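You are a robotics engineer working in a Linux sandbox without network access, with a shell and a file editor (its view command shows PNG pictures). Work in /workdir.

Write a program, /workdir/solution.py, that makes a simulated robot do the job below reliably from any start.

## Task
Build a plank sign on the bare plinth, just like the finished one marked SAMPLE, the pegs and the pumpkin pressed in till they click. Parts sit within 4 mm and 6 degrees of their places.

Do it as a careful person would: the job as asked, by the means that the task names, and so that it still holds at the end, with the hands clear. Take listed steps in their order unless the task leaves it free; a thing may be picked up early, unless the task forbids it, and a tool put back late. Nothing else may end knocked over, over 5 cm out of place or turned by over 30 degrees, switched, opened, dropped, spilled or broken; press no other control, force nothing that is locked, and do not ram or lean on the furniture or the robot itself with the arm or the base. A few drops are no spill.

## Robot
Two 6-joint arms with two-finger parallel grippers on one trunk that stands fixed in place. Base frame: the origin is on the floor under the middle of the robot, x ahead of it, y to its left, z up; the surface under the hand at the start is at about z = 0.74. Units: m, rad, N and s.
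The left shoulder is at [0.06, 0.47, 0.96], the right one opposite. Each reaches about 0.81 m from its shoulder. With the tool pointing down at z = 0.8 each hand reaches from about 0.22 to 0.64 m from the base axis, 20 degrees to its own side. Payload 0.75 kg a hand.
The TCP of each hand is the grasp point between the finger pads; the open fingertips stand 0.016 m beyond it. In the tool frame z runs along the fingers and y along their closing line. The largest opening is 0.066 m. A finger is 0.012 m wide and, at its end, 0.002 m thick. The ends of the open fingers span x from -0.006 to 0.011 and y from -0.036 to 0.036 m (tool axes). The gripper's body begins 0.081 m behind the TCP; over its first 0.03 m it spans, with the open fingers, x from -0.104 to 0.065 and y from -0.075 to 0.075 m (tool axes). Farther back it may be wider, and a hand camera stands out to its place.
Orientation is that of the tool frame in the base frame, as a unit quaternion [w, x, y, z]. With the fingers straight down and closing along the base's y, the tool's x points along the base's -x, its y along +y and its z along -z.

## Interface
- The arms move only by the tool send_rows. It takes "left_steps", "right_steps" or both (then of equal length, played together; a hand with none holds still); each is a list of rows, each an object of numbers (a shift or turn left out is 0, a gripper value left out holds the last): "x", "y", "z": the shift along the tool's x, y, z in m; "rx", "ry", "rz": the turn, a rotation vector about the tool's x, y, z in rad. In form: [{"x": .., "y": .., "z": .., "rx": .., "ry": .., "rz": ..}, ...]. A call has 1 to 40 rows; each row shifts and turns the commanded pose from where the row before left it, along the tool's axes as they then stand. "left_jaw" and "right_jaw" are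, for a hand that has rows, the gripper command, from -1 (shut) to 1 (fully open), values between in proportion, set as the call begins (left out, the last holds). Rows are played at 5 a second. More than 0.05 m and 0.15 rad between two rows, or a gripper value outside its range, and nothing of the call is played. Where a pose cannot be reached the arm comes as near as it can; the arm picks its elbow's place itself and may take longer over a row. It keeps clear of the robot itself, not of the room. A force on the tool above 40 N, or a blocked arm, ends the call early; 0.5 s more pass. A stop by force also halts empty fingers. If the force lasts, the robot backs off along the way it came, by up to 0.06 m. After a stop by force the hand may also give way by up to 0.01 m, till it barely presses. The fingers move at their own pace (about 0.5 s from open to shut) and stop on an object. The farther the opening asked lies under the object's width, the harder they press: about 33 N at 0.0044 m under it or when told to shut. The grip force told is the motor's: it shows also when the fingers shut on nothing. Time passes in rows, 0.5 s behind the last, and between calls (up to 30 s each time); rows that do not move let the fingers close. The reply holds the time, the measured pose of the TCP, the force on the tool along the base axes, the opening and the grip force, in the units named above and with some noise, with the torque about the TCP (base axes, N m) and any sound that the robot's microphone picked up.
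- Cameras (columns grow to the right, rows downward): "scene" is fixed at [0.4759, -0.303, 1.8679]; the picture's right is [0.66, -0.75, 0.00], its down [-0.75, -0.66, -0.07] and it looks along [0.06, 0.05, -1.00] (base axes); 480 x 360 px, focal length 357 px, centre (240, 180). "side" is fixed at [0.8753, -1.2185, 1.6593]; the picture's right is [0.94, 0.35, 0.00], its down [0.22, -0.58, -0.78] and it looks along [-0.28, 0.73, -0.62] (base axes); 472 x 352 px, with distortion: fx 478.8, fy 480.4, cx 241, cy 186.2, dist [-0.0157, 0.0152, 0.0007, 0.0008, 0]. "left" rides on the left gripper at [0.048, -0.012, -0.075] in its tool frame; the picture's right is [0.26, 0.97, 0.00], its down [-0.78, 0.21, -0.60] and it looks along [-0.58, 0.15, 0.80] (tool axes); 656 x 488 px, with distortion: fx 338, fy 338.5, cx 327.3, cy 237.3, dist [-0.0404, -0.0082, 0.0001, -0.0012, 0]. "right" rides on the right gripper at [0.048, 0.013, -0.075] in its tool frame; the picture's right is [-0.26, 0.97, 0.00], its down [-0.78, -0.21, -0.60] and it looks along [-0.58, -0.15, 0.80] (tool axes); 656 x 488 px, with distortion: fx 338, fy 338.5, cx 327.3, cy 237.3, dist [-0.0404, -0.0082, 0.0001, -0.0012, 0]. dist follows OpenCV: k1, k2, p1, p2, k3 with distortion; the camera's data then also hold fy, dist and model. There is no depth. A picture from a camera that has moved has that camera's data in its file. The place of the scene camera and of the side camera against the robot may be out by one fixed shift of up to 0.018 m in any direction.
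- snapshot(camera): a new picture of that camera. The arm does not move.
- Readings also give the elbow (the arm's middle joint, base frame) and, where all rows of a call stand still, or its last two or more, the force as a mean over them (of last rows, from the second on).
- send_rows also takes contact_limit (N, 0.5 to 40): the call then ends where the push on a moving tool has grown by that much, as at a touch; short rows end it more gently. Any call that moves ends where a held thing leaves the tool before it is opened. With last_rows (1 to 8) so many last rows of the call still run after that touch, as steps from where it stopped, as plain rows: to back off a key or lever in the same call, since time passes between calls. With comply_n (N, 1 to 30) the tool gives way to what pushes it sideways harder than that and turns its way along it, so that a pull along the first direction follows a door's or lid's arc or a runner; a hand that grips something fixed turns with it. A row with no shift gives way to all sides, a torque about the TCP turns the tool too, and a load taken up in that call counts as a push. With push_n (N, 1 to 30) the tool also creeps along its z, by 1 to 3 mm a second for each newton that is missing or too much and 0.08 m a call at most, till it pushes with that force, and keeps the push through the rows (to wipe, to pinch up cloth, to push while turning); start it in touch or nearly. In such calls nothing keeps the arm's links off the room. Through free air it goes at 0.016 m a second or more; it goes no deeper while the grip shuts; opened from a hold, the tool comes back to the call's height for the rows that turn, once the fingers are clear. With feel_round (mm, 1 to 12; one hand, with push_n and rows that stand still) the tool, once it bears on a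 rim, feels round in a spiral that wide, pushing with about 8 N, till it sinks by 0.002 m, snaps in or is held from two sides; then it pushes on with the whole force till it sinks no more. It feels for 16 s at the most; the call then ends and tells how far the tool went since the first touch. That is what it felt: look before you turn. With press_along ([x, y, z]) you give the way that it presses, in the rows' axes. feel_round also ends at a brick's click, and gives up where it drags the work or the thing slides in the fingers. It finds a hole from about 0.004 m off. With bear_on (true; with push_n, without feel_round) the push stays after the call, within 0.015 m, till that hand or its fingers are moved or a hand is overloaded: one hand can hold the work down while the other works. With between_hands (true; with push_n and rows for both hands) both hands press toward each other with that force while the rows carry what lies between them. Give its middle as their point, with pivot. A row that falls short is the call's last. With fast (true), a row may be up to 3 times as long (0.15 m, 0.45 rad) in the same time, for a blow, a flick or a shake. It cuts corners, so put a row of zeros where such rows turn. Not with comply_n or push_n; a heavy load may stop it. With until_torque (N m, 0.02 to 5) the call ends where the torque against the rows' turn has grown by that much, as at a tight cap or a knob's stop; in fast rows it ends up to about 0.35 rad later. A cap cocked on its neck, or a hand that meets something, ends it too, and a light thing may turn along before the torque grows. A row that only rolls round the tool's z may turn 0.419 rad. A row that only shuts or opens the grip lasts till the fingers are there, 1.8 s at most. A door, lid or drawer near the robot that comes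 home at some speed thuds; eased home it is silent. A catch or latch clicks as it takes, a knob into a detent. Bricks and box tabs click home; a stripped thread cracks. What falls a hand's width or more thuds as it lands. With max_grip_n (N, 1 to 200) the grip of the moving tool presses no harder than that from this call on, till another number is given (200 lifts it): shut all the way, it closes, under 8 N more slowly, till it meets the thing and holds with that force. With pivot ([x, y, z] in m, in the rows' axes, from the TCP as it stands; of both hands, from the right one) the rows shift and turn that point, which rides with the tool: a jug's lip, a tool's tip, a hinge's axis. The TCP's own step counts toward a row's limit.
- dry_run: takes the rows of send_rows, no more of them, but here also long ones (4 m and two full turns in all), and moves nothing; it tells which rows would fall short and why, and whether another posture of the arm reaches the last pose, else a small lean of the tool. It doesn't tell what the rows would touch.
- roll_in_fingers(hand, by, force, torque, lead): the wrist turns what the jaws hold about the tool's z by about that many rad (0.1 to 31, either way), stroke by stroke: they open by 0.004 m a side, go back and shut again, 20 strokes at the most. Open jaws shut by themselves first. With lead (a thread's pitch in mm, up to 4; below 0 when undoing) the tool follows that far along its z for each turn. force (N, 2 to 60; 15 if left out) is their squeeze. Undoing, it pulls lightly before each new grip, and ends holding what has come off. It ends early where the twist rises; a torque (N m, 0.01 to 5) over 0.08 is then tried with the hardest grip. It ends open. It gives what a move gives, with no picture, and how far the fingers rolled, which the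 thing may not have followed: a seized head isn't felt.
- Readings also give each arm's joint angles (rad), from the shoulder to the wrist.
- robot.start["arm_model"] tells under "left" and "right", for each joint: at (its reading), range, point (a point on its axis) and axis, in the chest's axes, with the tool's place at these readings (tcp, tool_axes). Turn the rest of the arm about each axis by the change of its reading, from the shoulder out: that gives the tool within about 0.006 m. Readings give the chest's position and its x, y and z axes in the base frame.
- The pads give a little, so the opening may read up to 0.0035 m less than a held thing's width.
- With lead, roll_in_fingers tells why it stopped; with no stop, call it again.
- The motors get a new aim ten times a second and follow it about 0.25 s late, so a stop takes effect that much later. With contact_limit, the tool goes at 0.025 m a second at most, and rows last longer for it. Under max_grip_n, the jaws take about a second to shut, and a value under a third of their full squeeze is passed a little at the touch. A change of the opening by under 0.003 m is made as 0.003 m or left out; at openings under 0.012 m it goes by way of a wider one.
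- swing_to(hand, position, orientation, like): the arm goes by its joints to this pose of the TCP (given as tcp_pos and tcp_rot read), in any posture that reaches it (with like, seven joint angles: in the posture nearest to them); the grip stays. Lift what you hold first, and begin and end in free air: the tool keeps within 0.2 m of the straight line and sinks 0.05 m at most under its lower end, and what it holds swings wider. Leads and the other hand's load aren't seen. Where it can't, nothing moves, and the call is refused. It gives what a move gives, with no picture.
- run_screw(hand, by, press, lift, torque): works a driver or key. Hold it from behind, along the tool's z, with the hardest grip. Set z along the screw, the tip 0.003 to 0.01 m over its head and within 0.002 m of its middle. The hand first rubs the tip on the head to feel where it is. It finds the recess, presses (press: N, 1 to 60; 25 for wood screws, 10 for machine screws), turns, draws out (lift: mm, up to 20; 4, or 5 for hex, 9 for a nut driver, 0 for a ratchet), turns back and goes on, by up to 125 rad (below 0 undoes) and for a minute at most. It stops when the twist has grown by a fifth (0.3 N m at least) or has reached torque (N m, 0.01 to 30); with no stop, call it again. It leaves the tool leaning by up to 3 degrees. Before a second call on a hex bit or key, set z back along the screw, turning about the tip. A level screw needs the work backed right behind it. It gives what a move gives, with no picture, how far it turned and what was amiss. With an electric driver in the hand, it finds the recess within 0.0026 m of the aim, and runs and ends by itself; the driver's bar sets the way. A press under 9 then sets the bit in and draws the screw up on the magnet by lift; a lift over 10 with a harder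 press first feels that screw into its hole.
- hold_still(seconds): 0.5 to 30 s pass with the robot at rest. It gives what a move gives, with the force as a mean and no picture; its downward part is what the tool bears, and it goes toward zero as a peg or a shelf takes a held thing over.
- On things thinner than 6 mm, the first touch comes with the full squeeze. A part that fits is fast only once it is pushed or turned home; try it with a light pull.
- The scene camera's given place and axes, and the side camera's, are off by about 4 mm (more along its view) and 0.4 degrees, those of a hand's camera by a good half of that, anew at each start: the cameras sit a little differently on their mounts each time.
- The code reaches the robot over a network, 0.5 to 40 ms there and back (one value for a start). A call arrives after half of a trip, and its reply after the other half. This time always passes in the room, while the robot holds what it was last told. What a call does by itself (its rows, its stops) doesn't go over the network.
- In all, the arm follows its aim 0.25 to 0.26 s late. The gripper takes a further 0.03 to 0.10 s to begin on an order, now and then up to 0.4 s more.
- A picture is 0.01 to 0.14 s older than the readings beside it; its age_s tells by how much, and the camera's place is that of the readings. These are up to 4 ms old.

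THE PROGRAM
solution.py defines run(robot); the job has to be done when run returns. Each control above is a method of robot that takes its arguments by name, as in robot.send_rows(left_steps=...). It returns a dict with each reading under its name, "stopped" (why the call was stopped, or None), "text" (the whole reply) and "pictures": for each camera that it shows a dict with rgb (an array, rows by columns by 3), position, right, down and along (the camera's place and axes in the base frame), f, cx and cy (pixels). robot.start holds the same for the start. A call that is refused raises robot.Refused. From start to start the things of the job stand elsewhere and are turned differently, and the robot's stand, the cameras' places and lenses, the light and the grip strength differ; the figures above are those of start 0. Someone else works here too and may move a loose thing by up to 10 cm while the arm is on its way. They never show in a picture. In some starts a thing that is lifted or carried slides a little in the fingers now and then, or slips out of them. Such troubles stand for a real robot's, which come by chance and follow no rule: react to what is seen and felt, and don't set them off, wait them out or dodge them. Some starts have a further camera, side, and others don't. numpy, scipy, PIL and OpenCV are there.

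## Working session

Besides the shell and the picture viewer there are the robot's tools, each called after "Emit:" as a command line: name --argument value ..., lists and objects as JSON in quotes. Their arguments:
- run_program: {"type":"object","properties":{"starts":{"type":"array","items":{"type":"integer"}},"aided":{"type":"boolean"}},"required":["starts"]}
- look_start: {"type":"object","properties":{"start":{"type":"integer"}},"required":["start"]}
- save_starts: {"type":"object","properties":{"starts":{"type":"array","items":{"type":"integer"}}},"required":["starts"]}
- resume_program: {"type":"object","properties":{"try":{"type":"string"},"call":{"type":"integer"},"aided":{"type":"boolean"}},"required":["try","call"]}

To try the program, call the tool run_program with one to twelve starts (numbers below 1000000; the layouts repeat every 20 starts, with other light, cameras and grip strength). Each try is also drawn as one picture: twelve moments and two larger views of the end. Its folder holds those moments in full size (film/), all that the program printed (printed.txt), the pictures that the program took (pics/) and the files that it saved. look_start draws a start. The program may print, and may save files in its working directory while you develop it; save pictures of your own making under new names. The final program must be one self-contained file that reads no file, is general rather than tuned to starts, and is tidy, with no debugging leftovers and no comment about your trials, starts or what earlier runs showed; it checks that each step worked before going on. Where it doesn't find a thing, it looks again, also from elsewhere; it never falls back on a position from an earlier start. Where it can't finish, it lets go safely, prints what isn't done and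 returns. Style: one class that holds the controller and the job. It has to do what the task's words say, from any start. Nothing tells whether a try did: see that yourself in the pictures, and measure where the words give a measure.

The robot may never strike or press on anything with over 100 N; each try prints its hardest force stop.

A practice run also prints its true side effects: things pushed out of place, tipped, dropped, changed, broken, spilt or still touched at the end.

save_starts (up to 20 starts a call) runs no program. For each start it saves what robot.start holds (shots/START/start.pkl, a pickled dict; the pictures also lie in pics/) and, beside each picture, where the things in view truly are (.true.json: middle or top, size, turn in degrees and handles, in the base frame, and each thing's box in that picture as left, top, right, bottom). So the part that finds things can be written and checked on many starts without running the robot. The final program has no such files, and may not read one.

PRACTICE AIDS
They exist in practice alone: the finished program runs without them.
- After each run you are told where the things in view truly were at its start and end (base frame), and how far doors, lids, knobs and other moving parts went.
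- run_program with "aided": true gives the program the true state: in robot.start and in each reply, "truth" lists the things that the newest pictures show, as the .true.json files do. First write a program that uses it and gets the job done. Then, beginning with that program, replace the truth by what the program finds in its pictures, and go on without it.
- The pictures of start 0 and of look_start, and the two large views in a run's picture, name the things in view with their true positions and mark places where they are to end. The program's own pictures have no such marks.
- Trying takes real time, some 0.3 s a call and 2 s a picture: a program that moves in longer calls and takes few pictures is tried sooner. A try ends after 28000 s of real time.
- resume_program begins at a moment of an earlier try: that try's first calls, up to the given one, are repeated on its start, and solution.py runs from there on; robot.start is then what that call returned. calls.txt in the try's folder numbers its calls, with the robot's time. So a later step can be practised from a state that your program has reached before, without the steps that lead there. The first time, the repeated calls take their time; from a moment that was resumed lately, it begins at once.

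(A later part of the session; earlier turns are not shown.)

```bash
cd /workdir && cat src/c_*.py src/d_*.py
```

```text
# ---------------------------------------------------------------- pictures

# Tints against the table's, as warmth, lack of green and lightness (see tints).
COLOURS = {"dark": (0.74, 0.02, -0.18), "tan": (0.8, -0.16, -0.03), "cream": (0.3, -0.05, 0.12),
           "shade": (0.55, 0.0, -0.62), "orange": (1.45, 0.06, -0.12), "yellow": (1.3, -0.69, 0.0),
           "green": (0.5, -0.53, -0.1), "red": (1.12, 0.62, -0.17)}


def tints(rgb):
    r, g, b = np.moveaxis(np.log(rgb + 12), -1, 0)
    return np.stack([r - b, r + b - 2 * g, (r + g + b) * 0.35 / 3], -1)


def likeness(tint, colour):
    """How much of this colour, from 0 to 1, is mixed with the table's."""
    colour = np.float32(colour)
    part = tint @ colour / (colour @ colour)
    rest = tint - np.clip(part, 0, 1.25)[..., None] * colour
    return np.clip(part, 0, 1) * np.exp(-(rest ** 2).sum(-1) / (0.02 + 0.05 * (colour @ colour)))


def camera_pose(picture):
    u, _, vt = np.linalg.svd(np.array([picture["right"], picture["down"], picture["along"]]).T)
    return pose(u @ vt, picture["position"])


def project(lens, points):
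    """Pixels of points given in the camera's frame."""
    depth = np.maximum(points[..., 2], 1e-3)
    x, y = points[..., 0] / depth, points[..., 1] / depth
    k1, k2, p1, p2, k3 = lens.get("dist", (0, 0, 0, 0, 0))
    r = np.minimum(x * x + y * y, 2.0)
    gain = 1 + r * (k1 + r * (k2 + r * k3))
    return np.stack([lens["cx"] + lens["f"] * (x * gain + 2 * p1 * x * y + p2 * (r + 2 * x * x)),
                     lens["cy"] + lens.get("fy", lens["f"]) * (y * gain + p1 * (r + 2 * y * y) + 2 * p2 * x * y)], -1)


def in_picture(lens, points):
    pixels, (rows, columns) = project(lens, points), lens["rgb"].shape[:2]
    return (points[..., 2] > 0.02) & (pixels > 4).all(-1) & (pixels < (columns - 5, rows - 5)).all(-1)


def sample(image, pixels):
    grid = pixels.astype(np.float32).reshape(len(pixels), -1, 2)
    parts = [cv2.remap(image, grid[k:k + 30000], None, cv2.INTER_LINEAR, borderMode=cv2.BORDER_REPLICATE)
             for k in range(0, len(grid), 30000)]
    return np.concatenate(parts).reshape(pixels.shape[:-1] + image.shape[2:])


def hidden(eye, points, planes):
    """Whether one of the bodies cuts the line of sight to each point."""
    planes = planes[(heights(eye[None], planes)[0] > 0).any(1)]
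    at_eye, at_point = heights(eye[None], planes), heights(points, planes)
    which, body = np.nonzero(~((at_eye > 0) & (at_point > 0)).any(2))
    a, b = at_eye[0, body], at_point[which, body]
    cut = a / np.where(a == b, 1e-9, a - b)
    crossed = np.where(a > 0, cut, 0).max(1) < np.where(b > 0, cut, 1).min(1)
    return np.bincount(which[crossed], minlength=len(points)) > 0


def grown(planes, margin):
    return planes - (0, 0, 0, margin)


def contour(form, eye):
    """The edges that face an eye: points, steps along them, edge numbers, model error."""
    if not form.pieces:
        beads = form.beads
        sight = unit(eye - beads[:, :3])
        facing = np.maximum((sight * beads[:, 6:9]).sum(1), (sight * beads[:, 9:12]).sum(1))
        beads = beads[facing > 0.03]
        return beads[:, :3], beads[:, 3:6], beads[:, 12].astype(int), np.zeros(len(beads))
    sight, found = turn(swing(unit(-eye), Z))[:3, :3], []

    def flatten(points):
        ahead = (points - eye) @ sight.T
        return np.float32(1000 * ahead[:, :2] / ahead[:, 2:])

    for piece, slop in zip(form.pieces, (0.0008, 0.0001)):
        hull = piece[cv2.convexHull(flatten(piece), returnPoints=False).ravel()]
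        for a, b in zip(hull, np.roll(hull, -1, 0)):
            count = int(np.linalg.norm(b - a) / 0.0007) + 1
            found += [(*(a + (b - a) * (k + 0.5) / count), *(b - a) / count, len(found) if count > 12 else slop > 0.0005, slop)
                      for k in range(count)]
    found, head = np.array(found), cv2.convexHull(flatten(form.pieces[0]))
    covered = np.array([cv2.pointPolygonTest(head, tuple(at), False) > 0 for at in flatten(found[:, :3]).tolist()])
    ahead = (found[:, 2] < -form.half_height) & (eye[2] < -form.half_height)
    found = found[(found[:, 7] > 0.0005) | ~covered | ahead]
    return found[:, :3], found[:, 3:6], found[:, 6].astype(int), found[:, 7]


def edge_maps(rgb):
    """Edge strength across each of eight directions."""
    image = cv2.GaussianBlur(rgb, (0, 0), 1.0)
    level = cv2.GaussianBlur(image.mean(2), (0, 0), 3) + 30
    gx, gy = cv2.Sobel(image, -1, 1, 0) / 8, cv2.Sobel(image, -1, 0, 1) / 8
    xx, xy, yy = (cv2.GaussianBlur((a * b).sum(2), (0, 0), 0.8) / level ** 2
                  for a, b in ((gx, gx), (gx, gy), (gy, gy)))
    angle = np.arange(8, dtype=np.float32)[:, None, None] * np.float32(np.pi / 8)
    across = np.cos(angle) ** 2 * xx + np.sin(2 * angle) * xy + np.sin(angle) ** 2 * yy
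    power = np.sqrt(np.maximum(across, 0)) - 1.5 * np.sqrt(np.maximum(xx + yy - across, 0))
    power = np.maximum(power - 0.01, 0)
    return np.ascontiguousarray(np.moveaxis(power / (power + 0.05), 0, -1))


def find_edges(rgb, pixels, normals, reach):
    """Places and strengths of the edges met along each normal."""
    steps = np.arange(-reach - 1.5, reach + 1.6, 0.5)
    line = pixels[:, None] + steps[None, :, None] * normals[:, None]
    tangents = (normals[:, ::-1] * (1, -1))[:, None]
    cut = sum(sample(rgb, line + k * tangents) for k in (-1.5, -0.5, 0.5, 1.5)) / 4
    slope = np.linalg.norm(cut[:, 4:] - cut[:, :-4] + cut[:, 3:-1] - cut[:, 1:-3], axis=2) / 3
    level = (cut[:, 4:] + cut[:, :-4]).mean(2) / 2 + 30
    a, b, c = slope[:, :-2], slope[:, 1:-1], slope[:, 2:]
    power = np.where((b >= a) & (b > c), b / level[:, 1:-1], 0)
    power[power < np.maximum(0.035, 0.25 * power.max(1, keepdims=True))] = 0
    return steps[3:-3] + np.clip(0.25 * (a - c) / np.minimum(a - 2 * b + c, -1e-6), -0.5, 0.5), power


def climb(score, mean, spread, rng, first=600, rounds=5):
    """Cross-entropy search for the best score; score takes one guess a row."""
    root, best = np.diag(spread), mean
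    for count in [first] + [300] * rounds:
        guesses = np.vstack([best, mean + rng.standard_normal((count, len(mean))) @ root.T])
        marks = score(guesses)
        elite = guesses[np.argsort(-marks)[:24]]
        best, mean = elite[0], elite[:8].mean(0)
        root = np.linalg.cholesky(np.atleast_2d(np.cov(elite.T)) + np.diag(np.square(spread) / 400))
    return best, marks.max()


def probes(parts, rng):
    """Points in and around the coloured bodies of a resting thing: (colour, points, weights)."""
    bodies = [(colour or body.colour, move(T, body.points), move(T, skin(body, 0.004)))
              for form, T, colour in parts for body in form.solids if colour or body.colour]
    found, whole = [], 1 + 0.35 * (len(bodies) - 1)
    for number, (colour, corners, surface) in enumerate(bodies):
        middle, size = corners.mean(0), np.ptp(corners, axis=0)
        inner = surface[rng.integers(len(surface), size=int(10 + 140 * size.max()))] - middle
        inner = middle + inner * np.maximum(1 - 0.006 / size, 0.3)
        weights = np.full(len(inner), (0.35 if number else 1) / whole / len(inner))
        found.append((colour, inner, weights))
        if corners[:, 2].min() > 0.02 or size[2] > 0.06:
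            continue
        hull = corners[ConvexHull(corners[:, :2]).vertices, :2]
        sides = np.roll(hull, -1, 0) - hull
        run = np.r_[0, np.cumsum(np.linalg.norm(sides, axis=1))]
        at = (np.arange(len(inner)) + 0.5) * run[-1] / len(inner)
        k = np.searchsorted(run, at) - 1
        ring = hull[k] + unit(sides[k]) * (at - run[k])[:, None]
        ring += unit(sides[k])[:, ::-1] * (1, -1) * (0.005 + 0.15 * size[2])
        found.append((colour, np.c_[ring, np.full(len(ring), middle[2])], -weights))
    return found


class SignBuilder:
    """The controller and the job."""

    def __init__(self, robot):
        self.robot, self.reading = robot, robot.start
        self.rng = np.random.default_rng(0)
        self.nodes, self.things, self.cov = [], [], np.zeros((0, 0))
        self.lenses = dict(robot.start["pictures"])
        self.scene = self.node(camera_pose(self.lenses["scene"]), [0.011] * 3 + [0.007] * 3)
        self.arms, self.sounds, self.table = {}, [], None
        for hand in HANDS:
            joints = robot.start["arm_model"][hand]
            shoulder = np.add(joints["point"][1], np.round(robot.start["chest position"], 2))
            camera = inv(self.read_tool(hand)) @ camera_pose(self.lenses[hand])
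            arm = self.arms[hand] = Record(
                shoulder=shift(shoulder), camera=camera, held=None, hold=None, width=OPENING,
                sense=np.sign(joints["axis"][0][2]), bias=np.zeros(6), give=np.zeros(6), gain=1, anchored=False,
                base=self.node(shift(shoulder), [0.005] * 6),
                offsets=self.node(np.zeros(6), [0.03, 0.02, 0.02, 0.05, 0.05, 0.05]),
                slack=self.node(np.eye(4), SLACK), mount=self.node(camera, [0.0025] * 3 + [0.004] * 3))
            arm.q = arm.sent = angles(inv(arm.shoulder) @ self.read_tool(hand))
        self.sample, self.plinth = self.thing("sample", SAMPLE), self.thing("plinth", PLINTH)
        self.post_rack, self.plank_rack = self.thing("post rack", POST_RACK), self.thing("plank rack", PLANK_RACK)
        self.rail, self.pumpkin = self.thing("rail", RAIL), self.thing("pumpkin", PUMPKIN)
        self.pegs = [self.thing("peg", PEG) for _ in range(2)]
        self.posts = [self.thing("post", PLAIN_POST) for _ in POST_SLOTS]
        self.planks = [self.thing("plank", PLANK) for _ in PLANK_SLOTS]
        for post, slot in zip(self.posts, POST_SLOTS):
            self.put(post, slot, (0.0005, 0.0005, 0.0001, 0.003, 0.003, 0.03), self.post_rack)
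        for plank, slot in zip(self.planks, PLANK_SLOTS):
            self.put(plank, slot, (0.002, 0.0005, 0.0002, 0.01, 0.001, 0.004), self.plank_rack)

    # ------------------------------------------------------------ the estimate

    def node(self, value, spread):
        """Six more unknowns: a pose, or an arm's joint offsets."""
        size = len(self.cov)
        made = Record(value=value, slot=slice(size, size + 6), parent=None)
        self.cov = np.pad(self.cov, (0, 6))
        self.cov[made.slot, made.slot] = np.diag(np.square(spread))
        self.nodes.append(made)
        return made

    def thing(self, name, form, colour=None):
        made = self.node(np.eye(4), np.zeros(6))
        vars(made).update(name=name, form=form, colour=colour, known=False, fits=None, seated=False)
        self.things.append(made)
        return made

    def put(self, thing, T, spread, parent=None, frame=None):
        """Takes a thing to be at T from now on, riding with a parent thing or hand."""
        thing.parent, thing.known = parent, True
        thing.value = inv(self.locate(parent)[0]) @ T
        self.cov[thing.slot] = self.cov[:, thing.slot] = 0
        self.doubt(thing, spread, shift(T[:3, 3]) if frame is None else frame)

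    def doubt(self, thing, spread, frame):
        """Adds uncertainty to a thing's pose, along and about the axes of a frame."""
        root = adjoint(inv(self.where(thing)) @ frame) * spread
        self.cov[thing.slot, thing.slot] += root @ root.T

    def frames(self, hand, q=None):
        """Where the links and the tool truly are when the joints read q."""
        arm = self.arms[hand]
        frames = arm.base.value @ links((arm.q if q is None else q) + arm.offsets.value)
        frames[6] = frames[6] @ arm.slack.value
        return frames

    def tool(self, hand, q=None):
        return self.frames(hand, q)[6]

    def locate(self, what, q=None):
        """The pose of a thing or hand, and how the unknowns move it."""
        if what is None:
            return np.eye(4), np.zeros((6, len(self.cov)))
        if isinstance(what, str):
            arm, frames, J = self.arms[what], self.frames(what, q), np.zeros((6, len(self.cov)))
            J[:, arm.base.slot], J[:, arm.offsets.slot] = adjoint(arm.base.value), screws(frames)
            J[:, arm.slack.slot] = adjoint(frames[6])
            return frames[6], J
        return self.chain(*self.locate(what.parent), what)

    @staticmethod
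    def chain(T, J, node):
        T = T @ node.value
        J[:, node.slot] = adjoint(T)
        return T, J

    def where(self, thing):
        return self.locate(thing)[0]

    def eye(self, view):
        if view.camera == "scene":
            return self.locate(self.scene)
        return self.chain(*self.locate(view.camera, view.q), self.arms[view.camera].mount)

    def memory(self):
        return [(node.value, node.parent) for node in self.nodes], self.cov.copy()

    def recall(self, memory, change=None):
        """Goes back to a remembered estimate, plus a change of its unknowns."""
        self.cov = memory[1].copy()
        for node, (value, parent) in zip(self.nodes, memory[0]):
            if change is not None:
                step = change[node.slot]
                value = value + step if value.ndim == 1 else value @ twist(step)
            node.value, node.parent = value, parent

    def read_tool(self, hand):
        w, x, y, z = self.reading[hand + "_tcp_rot"]
        return pose(Rotation.from_quat([x, y, z, w]).as_matrix(), self.reading[hand + "_tcp_pos"])

    def note(self, hand, T):
        """Takes in a tool reading; what was learned of the arm's slack fades as it moves."""
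        arm = self.arms[hand]
        q = angles(inv(arm.shoulder) @ T)
        keep, slot = np.exp(-np.linalg.norm(q - arm.q) / 0.5), arm.slack.slot
        arm.q, arm.slack.value = q, twist(untwist(arm.slack.value) * keep)
        self.cov[slot] *= keep
        self.cov[:, slot] *= keep
        self.cov[slot, slot] += np.diag(np.square(SLACK)) * (1 - keep ** 2)

    def limbs(self, hand, q=None, width=None):
        """An arm's bodies, fingers first, as (shape, pose)."""
        frames = self.frames(hand, q)
        finger = shift(0, (self.arms[hand].width if width is None else width) / 2, 0)
        return [(FINGER, frames[6] @ finger), (FINGER, frames[6] @ MIRROR @ finger), (PALM, frames[6]),
                (LOWER_LINK, frames[3]), (UPPER_LINK, frames[1])]

    def present(self, but=()):
        return [thing for thing in self.things
                if thing.known and getattr(thing.parent, "known", True) and not among(thing, but)]

    def placed(self, things):
        return [(thing.form, self.where(thing)) for thing in things]

    def blinds(self, view):
        """The planes of all that can hide something from a view."""
        limbs = [limb for hand in HANDS
                 for limb in (self.limbs(hand, view.q, view.width) if hand == view.camera else self.limbs(hand))]
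        things = [grown(planes_of([(form, T)]), -0.3 * form.radius if form.pieces else -0.0003)
                  for form, T in self.placed(self.present())]
        return np.vstack(things + [grown(planes_of(limbs), 0.0015), ROOM.planes[1:]])
```

```bash
cd /workdir && cat src/e_*.py
```

```text
    # ------------------------------------------------------------ seeing

    def snap(self, camera):
        return self.view_of(camera, self.robot.snapshot(camera=camera)["pictures"][camera])

    def view_of(self, camera, picture):
        view = Record(camera=camera, lens=picture, rgb=np.float32(picture["rgb"]), edges={}, tint=None)
        if camera in HANDS:
            arm = self.arms[camera]
            self.note(camera, camera_pose(picture) @ inv(arm.camera))
            view.q, view.width = arm.q, arm.width
        return view

    def outline(self, view, things, spacing=5):
        """Points on the things' visible edges, and how the unknowns move them in the picture."""
        lens, (C, moves_eye), blinds, columns = view.lens, self.eye(view), self.blinds(view), []
        for owner, thing in enumerate(things):
            T, moves_thing = self.locate(thing)
            M = inv(C) @ T
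            points, steps, edge, slop = contour(thing.form, inv(M)[:3, 3])
            pixels = project(lens, move(M, points))
            along = project(lens, move(M, points + steps)) - pixels
            length = np.linalg.norm(along, axis=1) * in_picture(lens, move(M, points))
            run = np.cumsum(length)
            keep = np.flatnonzero(run // spacing > (run - length) // spacing)
            keep = keep[~hidden(C[:3, 3], move(T, points[keep]), blinds)] if len(keep) else keep
            if len(keep):
                near = move(M, points[keep])
                flow = np.stack([project(lens, near + 1e-5 * axis) - pixels[keep] for axis in (X, Y, Z)], -1) * 1e5
                rows = np.concatenate([flow, np.cross(near[:, None], flow)], -1)
                columns.append((pixels[keep], unit(along[keep])[:, ::-1] * (1, -1),
                                rows @ (adjoint(inv(C)) @ (moves_thing - moves_eye)),
                                slop[keep] * lens["f"] / near[:, 2],
                                np.bincount(edge[keep])[edge[keep]], np.full(len(keep), owner)))
        if not columns:
            return None
        pixels, normals, flow, slop, fellows, owner = map(np.concatenate, zip(*columns))
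        return Record(pixels=pixels, normals=normals, flow=flow, slop=slop, owner=owner,
                      across=np.einsum("ni,nij->nj", normals, flow),
                      weight=1 / ((0.35 ** 2 + slop ** 2) * np.maximum(1, fellows * spacing / 18)))

    def snap_to_edges(self, view, marks):
        """The likely change of the unknowns that lays an outline on the picture's edges."""
        some = self.rng.permutation(len(marks.pixels))[:250]
        values, vectors = np.linalg.eigh(self.cov)
        root = vectors * np.sqrt(np.maximum(values, 0))
        _, sizes, ways = np.linalg.svd(marks.across[some] @ root / np.sqrt(len(some)), full_matrices=False)
        if sizes[0] < 1.2:
            return np.zeros(len(self.cov))
        ways = root @ ways[sizes > 0.6].T
        flow, sizes = marks.flow[some] @ ways, sizes[sizes > 0.6]
        slant = np.round(np.arctan2(*marks.normals[some].T[::-1]) / np.pi * 8).astype(int) % 8
        best, spread = np.zeros(len(sizes)), np.ones(len(sizes))
        for blur in (6, 2) if sizes[0] > 6 else (2,):
            strength = self.edge_strength(view, blur)

            def score(guesses):
                at = np.round(marks.pixels[some] + np.einsum("nij,mj->mni", flow, guesses)).astype(int)
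                at = np.clip(at, 0, np.subtract(strength.shape[1::-1], 1))
                return strength[at[..., 1], at[..., 0], slant].mean(1) * np.exp(-0.01 * (guesses ** 2).sum(1))

            best = climb(score, best, spread, self.rng, 3000 if blur == 6 else 1000)[0]
            spread = np.minimum(1, 4 / sizes)
        return ways @ best

    @staticmethod
    def edge_strength(view, blur):
        if not view.edges:
            view.edges[0] = edge_maps(view.rgb)
        if blur not in view.edges:
            smooth = cv2.GaussianBlur(view.edges[0], (0, 0), blur)
            view.edges[blur] = smooth - cv2.blur(smooth, (8 * blur + 1,) * 2)
        return view.edges[blur]

    def fit(self, view, things, search=True):
        """Updates the estimate by one picture; for each thing, its points and the share that fit."""
        before, marks = self.memory(), self.outline(view, things)
        if marks is None or len(marks.pixels) < 8:
            return np.zeros(len(things), int), np.zeros(len(things))
        identity = np.eye(len(self.cov))
        change = self.snap_to_edges(view, marks) if search else np.zeros(len(identity))
        for reach in (5, 3, 2):
            self.recall(before, change)
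            marks = self.outline(view, things) or marks
            offsets, power = find_edges(view.rgb, marks.pixels, marks.normals, reach + 1)
            offsets = offsets + (marks.across @ change)[:, None]
            scale, each = (reach / 3 + marks.slop)[:, None], np.arange(len(power))
            for _ in range(4):
                miss = offsets - (marks.across @ change)[:, None]
                nearness = 1 / (1 + (miss / scale) ** 2)
                chosen = each, (np.sqrt(power) * nearness).argmax(1)
                weight = marks.weight * (power[chosen] > 0) * nearness[chosen] ** 2
                gain = (marks.across.T * weight) @ marks.across @ self.cov
                change = self.cov @ np.linalg.solve(identity + gain, marks.across.T @ (weight * offsets[chosen]))
        self.recall(before, change)
        self.cov -= self.cov @ np.linalg.solve(identity + gain, gain)
        self.cov = (self.cov + self.cov.T) / 2
        fitting = (power[chosen] > 0) & (np.abs(miss[chosen]) < 0.9 + 1.2 * marks.slop)
        count = np.bincount(marks.owner, minlength=len(things))
        return count, np.bincount(marks.owner, fitting, len(things)) / np.maximum(count, 1)

    def tint_of(self, view):
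        """The picture's tints against the table's."""
        if view.tint is None:
            tint = tints(view.rgb)
            spots = self.free_spots(view, 0.015)
            if len(spots) < 30:
                spots = self.free_spots(view, 0.004)
            seen = sample(tint, project(view.lens, move(inv(self.eye(view)[0]), spots)))
            view.tint = tint - np.median(seen[seen[:, 0] <= np.percentile(seen[:, 0], 60)], 0)
        return view.tint

    def free_spots(self, view, pitch):
        """Points of the table that the picture shows, as far as known things tell."""
        C = self.eye(view)[0]
        spots = np.array(list(itertools.product(np.arange(0.2, 0.95, pitch), np.arange(-0.76, 0.7, pitch), [TABLE])))
        spots = spots[in_picture(view.lens, move(inv(C), spots))]
        return spots[~hidden(C[:3, 3], spots, self.blinds(view))]

    def candidates(self, view, parts, spots, count):
        """Likely (score, x, y, yaw) of a thing that rests like this, by its colours alone."""
        C, groups = inv(self.eye(view)[0]), probes(parts, self.rng)
        maps = {colour: likeness(self.tint_of(view), COLOURS[colour]) for colour, _, _ in groups}
        for other in self.present():
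            if other.form.pieces or other.form is PLANK or other.form is SAMPLE:
                hull = cv2.convexHull(np.int32(project(view.lens, move(C @ self.where(other), other.form.cloud)) + 0.5))
                for image in maps.values():
                    cv2.fillConvexPoly(image, hull, 0)

        def score(guesses):
            turned = np.exp(1j * guesses[:, 2:])
            total = 0
            for colour, points, weights in groups:
                at = turned * (points[:, 0] + 1j * points[:, 1]) + guesses[:, :1] + 1j * guesses[:, 1:2]
                at = np.stack([at.real, at.imag, np.broadcast_to(TABLE + points[:, 2], at.shape)], -1)
                total = total + sample(maps[colour], project(view.lens, move(C, at))) @ weights
            return total

        colour, points, _ = groups[0]
        size = np.ptp(points, axis=0).max()
        around = spots[:, None] + (0, 0, points[:, 2].mean()) + 0.12 * size * np.array([0 * X, X, Y, -X, -Y])
        spots = spots[sample(maps[colour], project(view.lens, move(C, around))).mean(1) > 0.15][:, :2]
        if not len(spots):
            return []
        guesses = np.c_[np.repeat(spots, 24, 0), np.tile(np.arange(24) * np.pi / 12, len(spots))]
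        marks, found = np.concatenate([score(part) for part in np.array_split(guesses, 1 + len(guesses) // 5000)]), []
        for _ in range(count):
            start = guesses[marks.argmax()]
            best, mark = climb(score, start, (0.006, 0.006, 0.12), self.rng, 300, 3)
            found.append((mark, *best))
            apart = np.hypot(*(guesses[:, :2] - start[:2]).T) > max(0.03, 0.2 * size)
            marks[~apart & (np.abs(wrap(guesses[:, 2] - start[2])) < 0.7)] = -9
        return sorted(found, reverse=True)

    def family(self, thing):
        return [thing] + [other for other in self.things if other.known and other.parent is thing]

    def find(self, view, thing, spots=None):
        """Searches a picture for a thing that rests on the table, with all it carries."""
        family = self.family(thing)
        places = [np.eye(4)] + [other.value for other in family[1:]]
        thing.known = False
        spots = self.free_spots(view, 0.008) if spots is None else spots
        options = []
        for rest in rests(thing.form):
            parts = [(member.form, rest @ T, member.colour) for member, T in zip(family, places)]
            options += [(mark, flat(x, y, yaw) @ rest) for mark, x, y, yaw in self.candidates(view, parts, spots, 5)]
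        before, tried = self.memory(), []
        for mark, T in sorted(options, key=lambda option: -option[0])[:8]:
            if mark > 0.25:
                self.put(thing, T, (0.009, 0.009, 0.0002, 0.001, 0.001, 0.05))
                count, share = self.fit(view, family)
                tried.append((mark + count @ share / max(count.sum(), 25), self.where(thing)))
                self.recall(before)
        mark, T = max(tried, key=lambda option: option[0], default=(0, None))
        if mark < 1.15:
            thing.known = False
            return False
        self.put(thing, T, (0.05, 0.05, 0.0002, 0.001, 0.001, 0.2))
        self.fit(view, family, search=False)
        self.doubt(thing, NUDGE / 4, shift(T[:3, 3]))
        return True

    def try_fit(self, view, things, spread=None):
        """Keeps a fit only if it is good: True, False, or None if too little is in sight."""
        before = self.memory()
        if spread is not None:
            self.doubt(things[0], spread, shift(self.where(things[0])[:3, 3]))
        count, share = self.fit(view, things)
        if count.sum() >= 14 and count @ share / count.sum() > GOOD_FIT:
            return True
        self.recall(before)
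        return False if count.sum() >= 25 else None

    def study(self, view):
        """Updates the estimate by a picture and notes, for each thing in sight, whether it fits."""
        apart = [thing for thing in self.present() if thing.form.pieces or thing.parent in HANDS]
        rigid = self.present(but=apart + [self.sample])
        before = self.memory()
        count, share = self.fit(view, rigid)
        strays = []
        for thing, points, part in zip(rigid, count, share):
            thing.fits = True if points >= 14 and part > GOOD_FIT else None
            members = [among(other, self.family(thing)) for other in rigid]
            if points and part < GOOD_FIT or count[members] @ share[members] < GOOD_FIT * count[members].sum():
                strays.append(thing)
        if strays:
            self.recall(before)
            good = [thing for thing in rigid if not among(thing, strays) and not among(thing.parent, strays)]
            if not self.try_fit(view, good):
                for thing in good:
                    thing.fits = None
        for thing in sorted(strays, key=lambda stray: stray.parent is not None):
            if thing.parent is None:
                thing.fits = self.try_fit(view, [other for other in rigid if among(other, self.family(thing))], NUDGE)
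            else:
                thing.fits = self.try_fit(view, [thing], PLAY)
        for thing in apart:
            thing.fits = None if thing.parent == view.camera else self.try_fit(view, [thing])
            if thing.fits is False and thing.parent in HANDS:
                thing.fits = self.try_fit(view, [thing], TUMBLE * (1, 1, 1, 0.3, 0.3, 0.3))
        return view

    def spots_near(self, thing, radius):
        steps = np.arange(-radius, radius + 1e-6, 0.006)
        return np.array(list(itertools.product(steps, steps, [TABLE]))) + self.where(thing)[:3, 3] * (1, 1, 0)

    def knob_options(self, view, thing, spots):
        """How a peg or the pumpkin may rest at these spots, by colour: (score, pose), best first."""
        options = [(mark, flat(x, y, yaw) @ rest) for rest in rests(thing.form)
                   for mark, x, y, yaw in self.candidates(view, [(thing.form, rest, None)], spots, 3)]
        return sorted((option for option in options if option[0] > 0.2), key=lambda option: -option[0])

    def fit_knob(self, views, thing, spots):
        """Settles on the guess at a peg or the pumpkin that fits all the views best."""
        before, tried = self.memory(), []
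        options = [option for view in views for option in self.knob_options(view, thing, spots)[:4]]
        for _, T in options:
            self.put(thing, T, TUMBLE)
            for view in views + views:
                self.doubt(thing, TUMBLE / 6, shift(self.where(thing)[:3, 3]))
                self.fit(view, [thing])
            count, share = np.hstack([self.fit(view, [thing], search=False) for view in views])
            colours = np.mean([self.colour_match(view, thing) for view in views])
            if count.sum() >= 25 and count @ share / count.sum() > GOOD_FIT and colours > 0.3:
                tried.append((count @ share / count.sum() + colours, self.memory()))
            self.recall(before)
        if tried:
            self.recall(max(tried, key=lambda option: option[0])[1])
        return bool(tried)

    def colour_match(self, view, thing):
        """How well the middle of a thing's bodies shows the colours they should have."""
        M, marks = inv(self.eye(view)[0]) @ self.where(thing), []
        for body in thing.form.solids:
            middle = body.points.mean(0)
            points = move(M, middle + 0.5 * (body.points - middle))
            tint = sample(self.tint_of(view), project(view.lens, points))
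            marks.append(likeness(tint, COLOURS[thing.colour or body.colour]).mean())
        return np.average(marks, weights=[2, 2, 1][:len(marks)])

    def read_groove(self, view, post):
        """Turns the estimate of a standing post to the quarter whose groove fits; whether that was clear."""
        upright, votes, post.form = post.value, np.zeros(4), POST
        for quarter in range(4):
            post.value = upright @ turn(quarter * np.pi / 2 * Z)
            marks = self.outline(view, [post], spacing=3)
            if marks is not None:
                offsets, power = find_edges(view.rgb, marks.pixels, marks.normals, 2.5)
                votes[quarter] = (2 * ((power > 0) & (np.abs(offsets) < 1)).any(1) - 1) @ marks.weight
        post.value = upright
        self.rename(post, turn(votes.argmax() * np.pi / 2 * Z))
        post.form = POST if votes.max() - np.sort(votes)[-2] > 70 else PLAIN_POST
        return post.form is POST

    def rename(self, thing, symmetry):
        """Swaps a thing's pose for one in which it looks much the same."""
        thing.value, A = thing.value @ symmetry, adjoint(inv(symmetry))
        self.cov[thing.slot] = A @ self.cov[thing.slot]
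        self.cov[:, thing.slot] = self.cov[:, thing.slot] @ A.T
```

```bash
cd /workdir && cat src/f_*.py src/g_*.py
```

```text
    # ------------------------------------------------------------ moving

    def solve(self, hand, T):
        """The joint readings that bring the tool truly to T (one pose or many)."""
        arm = self.arms[hand]
        return angles(inv(arm.base.value) @ np.asarray(T) @ inv(arm.slack.value)) - arm.offsets.value

    def take_in(self, reply):
        self.reading = {**self.reading, **reply}
        self.sounds += re.findall("[a-z]+", str(reply.get("heard", "")))
        for hand, arm in self.arms.items():
            self.note(hand, self.read_tool(hand))
            arm.width = max(self.reading[hand + "_width"], 0.0)

    def send(self, hand, aims, jaw=None):
        """Plays joint aims as rows."""
        arm = self.arms[hand]
        extra = {} if jaw is None else {hand + "_jaw": float(np.clip(2 * jaw / OPENING - 1, -1, 1))}
        aims = spaced([arm.sent] + aims, 1.2)
        for first in range(0, len(aims), 40):
            poses = [links(aim)[6] for aim in [arm.sent] + aims[first:first + 40]]
            rows = [dict(zip(("x", "y", "z", "rx", "ry", "rz"), untwist(inv(A) @ B).tolist()))
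                    for A, B in zip(poses, poses[1:])]
            reply = self.robot.send_rows(**{hand + "_steps": rows}, **extra)
            self.take_in(reply)
            arm.sent = aims[first:first + 40][-1]
            if reply["stopped"]:
                arm.sent, arm.give, arm.anchored = arm.q, np.zeros(6), False
                raise Trouble(f"the {hand} arm was stopped: {reply['stopped']}")

    def follow(self, hand, path, pace=1.0, tremble=0, push=None):
        """Moves through joint postures, each joint's aim leading it by its friction.

        In a fine move the aims of the large joints tremble, which frees them of friction;
        that fades out over so many last rows. A push is a force and its point in the tool.
        """
        arm, aims, before = self.arms[hand], [], self.arms[hand].give
        postures = [arm.q] * 2 + spaced([arm.q] + list(path), pace)
        postures += postures[-1:] * max(tremble, 2)
        for row, (earlier, q) in enumerate(zip(postures, postures[2:]), 1):
            (sag, band), left = friction(q), len(postures) - 2 - row
            lead = np.clip((q - earlier) / (0.016 if tremble else 0.002), -1, 1)
            if tremble:
                lead[:3] += (1 - np.abs(lead[:3])) * np.sin(left * np.pi / 2) * (1.05 + 0.65 * min(1, left / tremble))
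            give = np.zeros(6)
            if push:
                frames = self.frames(hand, q)
                give = np.r_[push[0], np.cross(move(frames[6], push[1]), push[0])] @ screws(frames) / STIFFNESS
            arm.give = before + (give - before) * min(1, row / 3)
            aims.append(q + sag + arm.bias + lead * band + arm.give)
        self.send(hand, aims)

    def line(self, hand, start, poses, step):
        """The postures that move the tool along straight lines through true poses."""
        points = []
        for A, B in zip([start] + poses, poses):
            count = int((np.abs(untwist(inv(A) @ B)) / ([step] * 3 + [6 * step] * 3)).max()) + 1
            points += [between(A, B, (k + 1) / count) for k in range(count)]
        return self.solve(hand, points)

    def steer(self, hand, poses, step=0.012, tremble=4, push=None):
        path = self.line(hand, self.tool(hand), poses, step)
        if (path < LOWEST - 0.12).any() or (path > HIGHEST + 0.12).any():
            raise Trouble(f"a line is out of the {hand} arm's reach")
        self.follow(hand, path, tremble=tremble, push=push)

    def settle(self, hand, T, point=(0, 0, 0), within=0.0012, lever=0.04, tries=4):
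        """Moves to a pose and learns the joints' sag, till a point that rides with the tool is in place."""
        arm = self.arms[hand]
        for _ in range(tries):
            self.steer(hand, [T], 0.008, tremble=8)
            arm.bias = np.clip(arm.bias + arm.gain * (self.solve(hand, T) - arm.q), -0.025, 0.025)
            arm.gain, now = max(0.35, arm.gain / 2), self.tool(hand)
            error = np.r_[(move(T, point) - move(now, point)) * (1, 1, 0.4), untwist(T @ inv(now))[3:] * lever]
            if np.linalg.norm(error) < within:
                break
        return np.linalg.norm(error)

    def jaws(self, hand, width):
        self.send(hand, [self.arms[hand].sent] * 2, jaw=width)

    def anchor(self, hand):
        """Tells the robot the pose it is to hold, so that later rows start from a known one."""
        arm = self.arms[hand]
        T, m = arm.shoulder @ links(arm.sent)[6], arm.sense
        x, y, z, w = Rotation.from_matrix(T[:3, :3]).as_quat().tolist()
        like = np.insert(arm.sent * (m, 1, 1, m, 1, m), 2, 0).tolist()
        self.take_in(self.robot.swing_to(hand=hand, position=T[:3, 3].tolist(), orientation=[w, x, y, z], like=like))
        arm.anchored = True

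    # ------------------------------------------------------------ keeping clear

    def obstacles(self, but=(), arm=None):
        """The planes of the room, the things that no hand holds, and an arm with its load."""
        placed = self.placed([thing for thing in self.present(but) if thing.parent not in HANDS or thing.parent == arm])
        return planes_of([(ROOM, np.eye(4))] + placed + (self.limbs(arm) if arm else []))

    def room(self, hand, q, planes, width=None, load=None, finger_planes=None):
        """The least spare distance of an arm at q, and of its load (shape, pose in the tool)."""
        limbs = self.limbs(hand, q, width)
        near = planes if finger_planes is None else finger_planes
        gaps = [gap(*limb, near) - 0.002 for limb in limbs[:2]]
        gaps += [gap(*limbs[2], planes) - 0.007, gap(*limbs[3], planes) - 0.012]
        return min(gaps + ([gap(load[0], limbs[2][1] @ load[1], near)] if load else []))

    def route(self, hand, goal, planes):
        """Postures that lead an arm to a goal well clear of all else, or None."""
        arm = self.arms[hand]
        load = arm.held and (arm.held.form, arm.held.value)
        ends = [(self.tool(hand, q)[:3, 3], self.room(hand, q, planes, load=load)) for q in (arm.q, goal)]

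        def clear(a, b):
            postures = spaced([a, b], 0.4)
            for q in (postures[k] for k in self.rng.permutation(len(postures))):
                at = self.tool(hand, q)[:3, 3]
                need = min([0.02] + [spare + 0.1 * np.linalg.norm(at - end) - 0.005 for end, spare in ends])
                if self.room(hand, q, planes, load=load) < need:
                    return False
            return True

        def exits(q):
            """Clear ways out of a posture, each a list that begins with it."""
            T = self.tool(hand, q)
            steps = [[]] + [[U] for U in self.solve(hand, [shift(0, 0, 0.07) @ T, T @ shift(0, 0, -0.06)])]
            steps = [way + [(way or [q])[0] - (0, by, 0, 0, 0, 0)] * (by > 0) for way in steps for by in (0, 0.2, 0.45)]
            return [[q] + way for way in steps
                    if np.isfinite(strain(np.array([q] + way)[1:])).all() and all(map(clear, [q] + way, way))]

        def length(path):
            return np.abs(np.diff(path, axis=0)).max(1).sum()

        if clear(arm.q, goal):
            return [goal]
        trees = exits(arm.q), exits(goal)
        pairs = itertools.product(*trees)
        for attempt in range(300):
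            for out, back in sorted(pairs, key=lambda pair: length(pair[0] + pair[1][::-1]))[:100 if attempt == 0 else 5]:
                if clear(out[-1], back[-1]):
                    return out[1:] + back[::-1]
            side, pairs = attempt % 2, []
            way = trees[side][self.rng.integers(len(trees[side]))]
            q = way[-1] + (self.resting(hand) - way[-1]) * self.rng.uniform(0, 0.5) + self.rng.normal(0, 0.2, 6)
            if np.isfinite(strain(q)) and clear(way[-1], q):
                trees[side].append(way + [q])
                pairs = [(way + [q], other)[::1 - 2 * side] for other in trees[1 - side]]
        return None

    def travel(self, hand, goal):
        """Goes through free air to a posture; the other arm makes way if it has to."""
        other, arm = OTHER[hand], self.arms[hand]
        if np.abs(goal - arm.q).max() < 0.005:
            return
        self.make_way(hand, [goal])
        path = self.route(hand, goal, self.obstacles(arm=other))
        if path is None and self.arms[other].held is None and not self.at_rest(other):
            self.rest(other)
            path = self.route(hand, goal, self.obstacles(arm=other))
        if path is None:
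            raise Trouble(f"no clear way for the {hand} arm")
        arm.bias, arm.gain = np.zeros(6), 0.9
        self.follow(hand, path, pace=0.8 if arm.held else 1.0)

    def make_way(self, hand, postures):
        """Sends the other arm to rest if it is near any of these postures."""
        other, held = OTHER[hand], self.arms[hand].held
        planes = planes_of(self.limbs(other))
        near = min(self.room(hand, q, planes, load=held and (held.form, held.value)) for q in postures) < 0.02
        if near and self.arms[other].held is None and not self.at_rest(other):
            self.rest(other)

    def resting(self, hand):
        side = np.sign(self.arms[hand].shoulder[1, 3])
        return angles(pointing((0.2, 0.12 * side, 0.15), 0.55 * side))

    def at_rest(self, hand):
        return np.abs(self.arms[hand].q - self.resting(hand)).max() < 0.1

    def rest(self, hand, first=True):
        if not self.at_rest(hand):
            path = self.route(hand, self.resting(hand), self.obstacles(arm=OTHER[hand]))
            if path is None and first:
                self.rest(OTHER[hand], first=False)
                path = self.route(hand, self.resting(hand), self.obstacles(arm=OTHER[hand]))
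            if path is None:
                raise Trouble(f"no clear way to rest for the {hand} arm")
            self.follow(hand, path)
        if not self.arms[hand].anchored:
            self.anchor(hand)

    # ------------------------------------------------------------ choosing views

    def viewpoints(self, hand, target, distances):
        """Postures from which a hand's camera sees a point between its open fingers."""
        arm = self.arms[hand]
        bearing = np.arctan2(*(target - arm.shoulder[:3, 3])[1::-1])
        ray = arm.camera[:3, :3] @ unit([0, -0.25, 1])
        poses = []
        for heading, tilt, roll in itertools.product(np.arange(-3, 4) * 0.5, (-0.3, 0, 0.3, 0.6, 0.9), (0, -1.2, 1.2, 2.4, -2.4)):
            T = pointing(target, bearing + heading, tilt, roll)
            poses += [T @ shift(-arm.camera[:3, 3] - distance * ray) for distance in distances]
        postures = self.solve(hand, poses)
        return postures[strain(postures) < 1]

    def scatter(self, what, other, point=(0, 0, 0)):
        """How unsure a point of a hand or thing is against another thing."""
        T, J = self.locate(what)
        J = (adjoint(shift(-move(T, point))) @ (J - self.locate(other)[1]))[:3]
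        return np.sqrt(np.linalg.eigvalsh(J @ self.cov @ J.T)[-1])

    def best_view(self, hand, things, target, distances, avoid=(), unlike=None, facing=None):
        """The posture whose picture would tell most about these things, or None.

        It keeps off the postures that the other arm is about to take and off the
        line of sight of an earlier view, and may have to face a given side.
        """
        arm, other = self.arms[hand], OTHER[hand]
        planes = self.obstacles(arm=other if self.arms[other].held else None)
        planes = np.vstack([planes] + [grown(planes_of(self.limbs(other, q, OPENING)), 0.012) for q in avoid])
        postures, options = self.viewpoints(hand, target, distances), []
        margin = 0.018 + min(0.04, 2 * self.scatter(hand, self.plinth))
        for q in [arm.q] + list(postures[self.rng.permutation(len(postures))]):
            view = Record(camera=hand, lens=self.lenses[hand], q=q, width=OPENING)
            sight = unit(target - self.eye(view)[0][:3, 3])
            if unlike is not None and sight @ unit(target - self.eye(unlike)[0][:3, 3]) > 0.85:
                continue
            if facing is not None and sight @ facing > -0.45 or self.room(hand, q, planes, OPENING) < margin:
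                continue
            marks = self.outline(view, things, spacing=10)
            if marks is not None:
                gain = np.eye(len(self.cov)) + (marks.across.T * marks.weight) @ marks.across @ self.cov
                effort = 0.7 * np.abs(q - arm.q).max() + 0.5 * (q is not arm.q)
                options.append((np.linalg.slogdet(gain)[1] + 2 * np.log(len(marks.pixels)) - effort, q))
            if len(options) >= 50:
                break
        return max(options, key=lambda option: option[0], default=(0, None))[1]

    def look(self, hand, things, target, distances=(0.17, 0.23, 0.3), **wishes):
        """Takes a picture from the best viewpoint and studies it."""
        q = self.best_view(hand, things, target, distances, **wishes)
        return None if q is None else self.look_from(hand, q)

    def look_from(self, hand, q):
        self.travel(hand, q)
        if self.arms[hand].width < OPENING - 0.004 and self.room(hand, q, self.obstacles(), OPENING) > 0:
            self.jaws(hand, OPENING)
        return self.study(self.snap(hand))

    # ------------------------------------------------------------ finding things

    def middle(self, thing):
        return move(self.where(thing), (thing.form.cloud.min(0) + thing.form.cloud.max(0)) / 2)

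    def nearer_hand(self, place):
        return min(HANDS, key=lambda hand: np.linalg.norm(place - self.arms[hand].shoulder[:3, 3]))

    def overview(self):
        """A scene picture with the arms out of the way."""
        for hand in HANDS:
            if self.arms[hand].held is None:
                self.rest(hand)
        return self.snap("scene")

    def table_top(self, view):
        """A map of the table, as far as a picture shows it."""
        cells = np.stack(np.meshgrid(np.arange(MAP_SIZE[1]), np.arange(MAP_SIZE[0])), -1)
        points = move(inv(self.eye(view)[0]), np.dstack([cells * CELL + MAP_CORNER, np.full(MAP_SIZE, TABLE)]))
        plain = np.linalg.norm(sample(self.tint_of(view), project(view.lens, points)), axis=2) < 0.2
        plain = cv2.erode(np.uint8(plain & in_picture(view.lens, points)), np.ones((3, 3)))
        _, labels, stats, _ = cv2.connectedComponentsWithStats(plain)
        outline = cv2.convexHull(np.int32(cells[labels == 1 + stats[1:, cv2.CC_STAT_AREA].argmax()]))
        return cv2.fillConvexPoly(np.zeros(MAP_SIZE, np.uint8), outline, 1)

    def sweeps(self):
        """Hand pictures of the whole table, for what the scene picture doesn't show."""
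        for x, y in ((0.35, -0.45), (0.6, -0.45), (0.35, -0.15), (0.6, -0.15), (0.35, 0.15), (0.65, 0.25)):
            target = np.array([x, y, TABLE])
            hand = self.nearer_hand(target)
            planes = self.obstacles()
            postures = [q for q in self.viewpoints(hand, target, (0.38,)) if self.room(hand, q, planes) > 0.06]
            if postures and self.arms[hand].held is None:
                yield self.look_from(hand, min(postures, key=strain))

    def search(self, thing, overview):
        """Finds a thing on the table, first in the scene picture and then from nearer by."""
        find = self.find_knob if thing.form.pieces else self.find
        if not any(find(view, thing) for view in itertools.chain([overview], self.sweeps())):
            raise Trouble(f"the {thing.name} is nowhere to be seen")

    def find_knob(self, view, thing, spots=None):
        """Searches a picture for a peg or the pumpkin, and looks at likely places from two sides."""
        thing.known = False
        spots, options = self.free_spots(view, 0.006) if spots is None else spots, []
        for other in self.present():
            if other.form.pieces:
                spots = spots[np.linalg.norm(spots[:, :2] - self.where(other)[:2, 3], axis=1) > other.form.radius + 0.008]
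        for _, T in self.knob_options(view, thing, spots):
            if all(np.linalg.norm(T[:2, 3] - U[:2, 3]) > 0.04 for U in options):
                options.append(T)
        for T in options[:3]:
            hand, around = self.nearer_hand(T[:3, 3]), []
            self.put(thing, T, (0.01, 0.01, 0.005, 0.5, 0.5, 0.5))
            for _ in range(2):
                q = self.best_view(hand, [thing], T[:3, 3], (0.2, 0.26), unlike=around[-1] if around else None)
                if q is not None:
                    thing.known = False
                    around.append(self.look_from(hand, q))
                    thing.known = True
            spots, thing.known = self.spots_near(thing, 0.042), False
            if around and self.fit_knob(around, thing, spots):
                return True
            thing.known = False
        return False

    def confirm(self, thing, hand=None, views=1):
        """Looks at a thing till it has fitted so many pictures; the last of them, or None."""
        view, hand = None, hand or self.nearer_hand(self.middle(thing))
        for _ in range(views + 1):
            view = self.look(hand, self.family(thing), self.middle(thing), unlike=view)
            views -= bool(view and thing.fits)
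            if not views:
                return view
        return None

    def survey(self):
        """Finds all things, learns the arms' errors and reads the sample."""
        first = [self.view_of(hand, self.lenses[hand]) for hand in HANDS]
        for hand in HANDS:
            self.follow(hand, [self.resting(hand)])
        overview = self.overview()
        self.table = self.table_top(overview)
        large = (self.sample, self.post_rack, self.plank_rack, self.plinth, self.rail)
        missing = [thing for thing in large if not self.find(overview, thing)]
        for view in first:
            self.study(view)
        for thing in missing:
            self.search(thing, overview)
        if self.where(self.plank_rack)[0, 1] < 0:
            self.rename(self.plank_rack, turn(np.pi * Z))
        for hand, rack in zip(HANDS, (self.plank_rack, self.post_rack)):
            view = None
            for thing in (rack, self.plinth, rack, self.rail):
                view = self.look(hand, self.present(but=[self.sample]), self.middle(thing), (0.28, 0.35), unlike=view)
            if hand == "left":
                self.sort_planks()
                self.rest(hand)
        for post in self.posts:
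            self.find_groove(post)
        self.study(overview)
        for thing in [self.pumpkin] + self.pegs:
            self.search(thing, overview)

    def find_groove(self, post):
        view, top = None, move(self.where(post), (POST_TOP - 0.02) * Z)
        for _ in range(4):
            view = self.look(self.nearer_hand(top), [post], top, (0.17, 0.22), unlike=view)
            if view and post.fits and self.read_groove(view, post):
                return
        raise Trouble("a post's groove can't be made out")

    def paint(self, view, T):
        """The ground colour of the front of a plank at T, or None if too little of it shows."""
        C = self.eye(view)[0]
        points = move(T, list(itertools.product(np.linspace(-0.08, 0.08, 33), [-0.0052], np.linspace(0.01, 0.032, 6))))
        points = points[in_picture(view.lens, move(inv(C), points)) & ~hidden(C[:3, 3], points, self.blinds(view))]
        if len(points) < 50 or unit(C[:3, 3] - T[:3, 3]) @ T[:3, 1] > -0.25:
            return None
        seen = tints(sample(view.rgb, project(view.lens, move(inv(C), points))))
        likes = (np.linalg.norm(seen[:, None] - seen, axis=2) < 0.15).sum(1)
        return seen[likes.argmax()]

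    def paints(self, thing, slots):
        """The ground colours of planks at these places in a thing, from as many views as it takes."""
        found = [None] * len(slots)
        for _ in range(4):
            T = self.where(thing)
            target = move(T, np.mean([slot[:3, 3] for slot, paint in zip(slots, found) if paint is None], 0) + 0.018 * Z)
            hand = self.nearer_hand(target)
            q = self.best_view(hand, self.family(thing), target, (0.28, 0.36, 0.44), facing=-T[:3, 1])
            if q is None:
                break
            view = self.look_from(hand, q)
            if thing is self.sample:
                thing.fits = self.try_fit(view, [thing], NUDGE / 2)
            for k, slot in enumerate(slots):
                if thing.fits and found[k] is None:
                    found[k] = self.paint(view, self.where(thing) @ slot)
            if all(paint is not None for paint in found):
                return np.array(found)
        raise Trouble(f"the colours on the {thing.name} can't be made out")

    def sort_planks(self):
        """Puts the planks in the order of the sample's, from the bottom up."""
        wanted = self.paints(self.sample, [plank_place(k) for k in range(PLANKS)])
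        racked = self.paints(self.plank_rack, [plank.value for plank in self.planks])
        apart = (wanted - wanted.mean(0))[:, None] - (racked - racked.mean(0))
        self.planks = [self.planks[k] for k in linear_sum_assignment((apart ** 2).sum(2))[1]]
```

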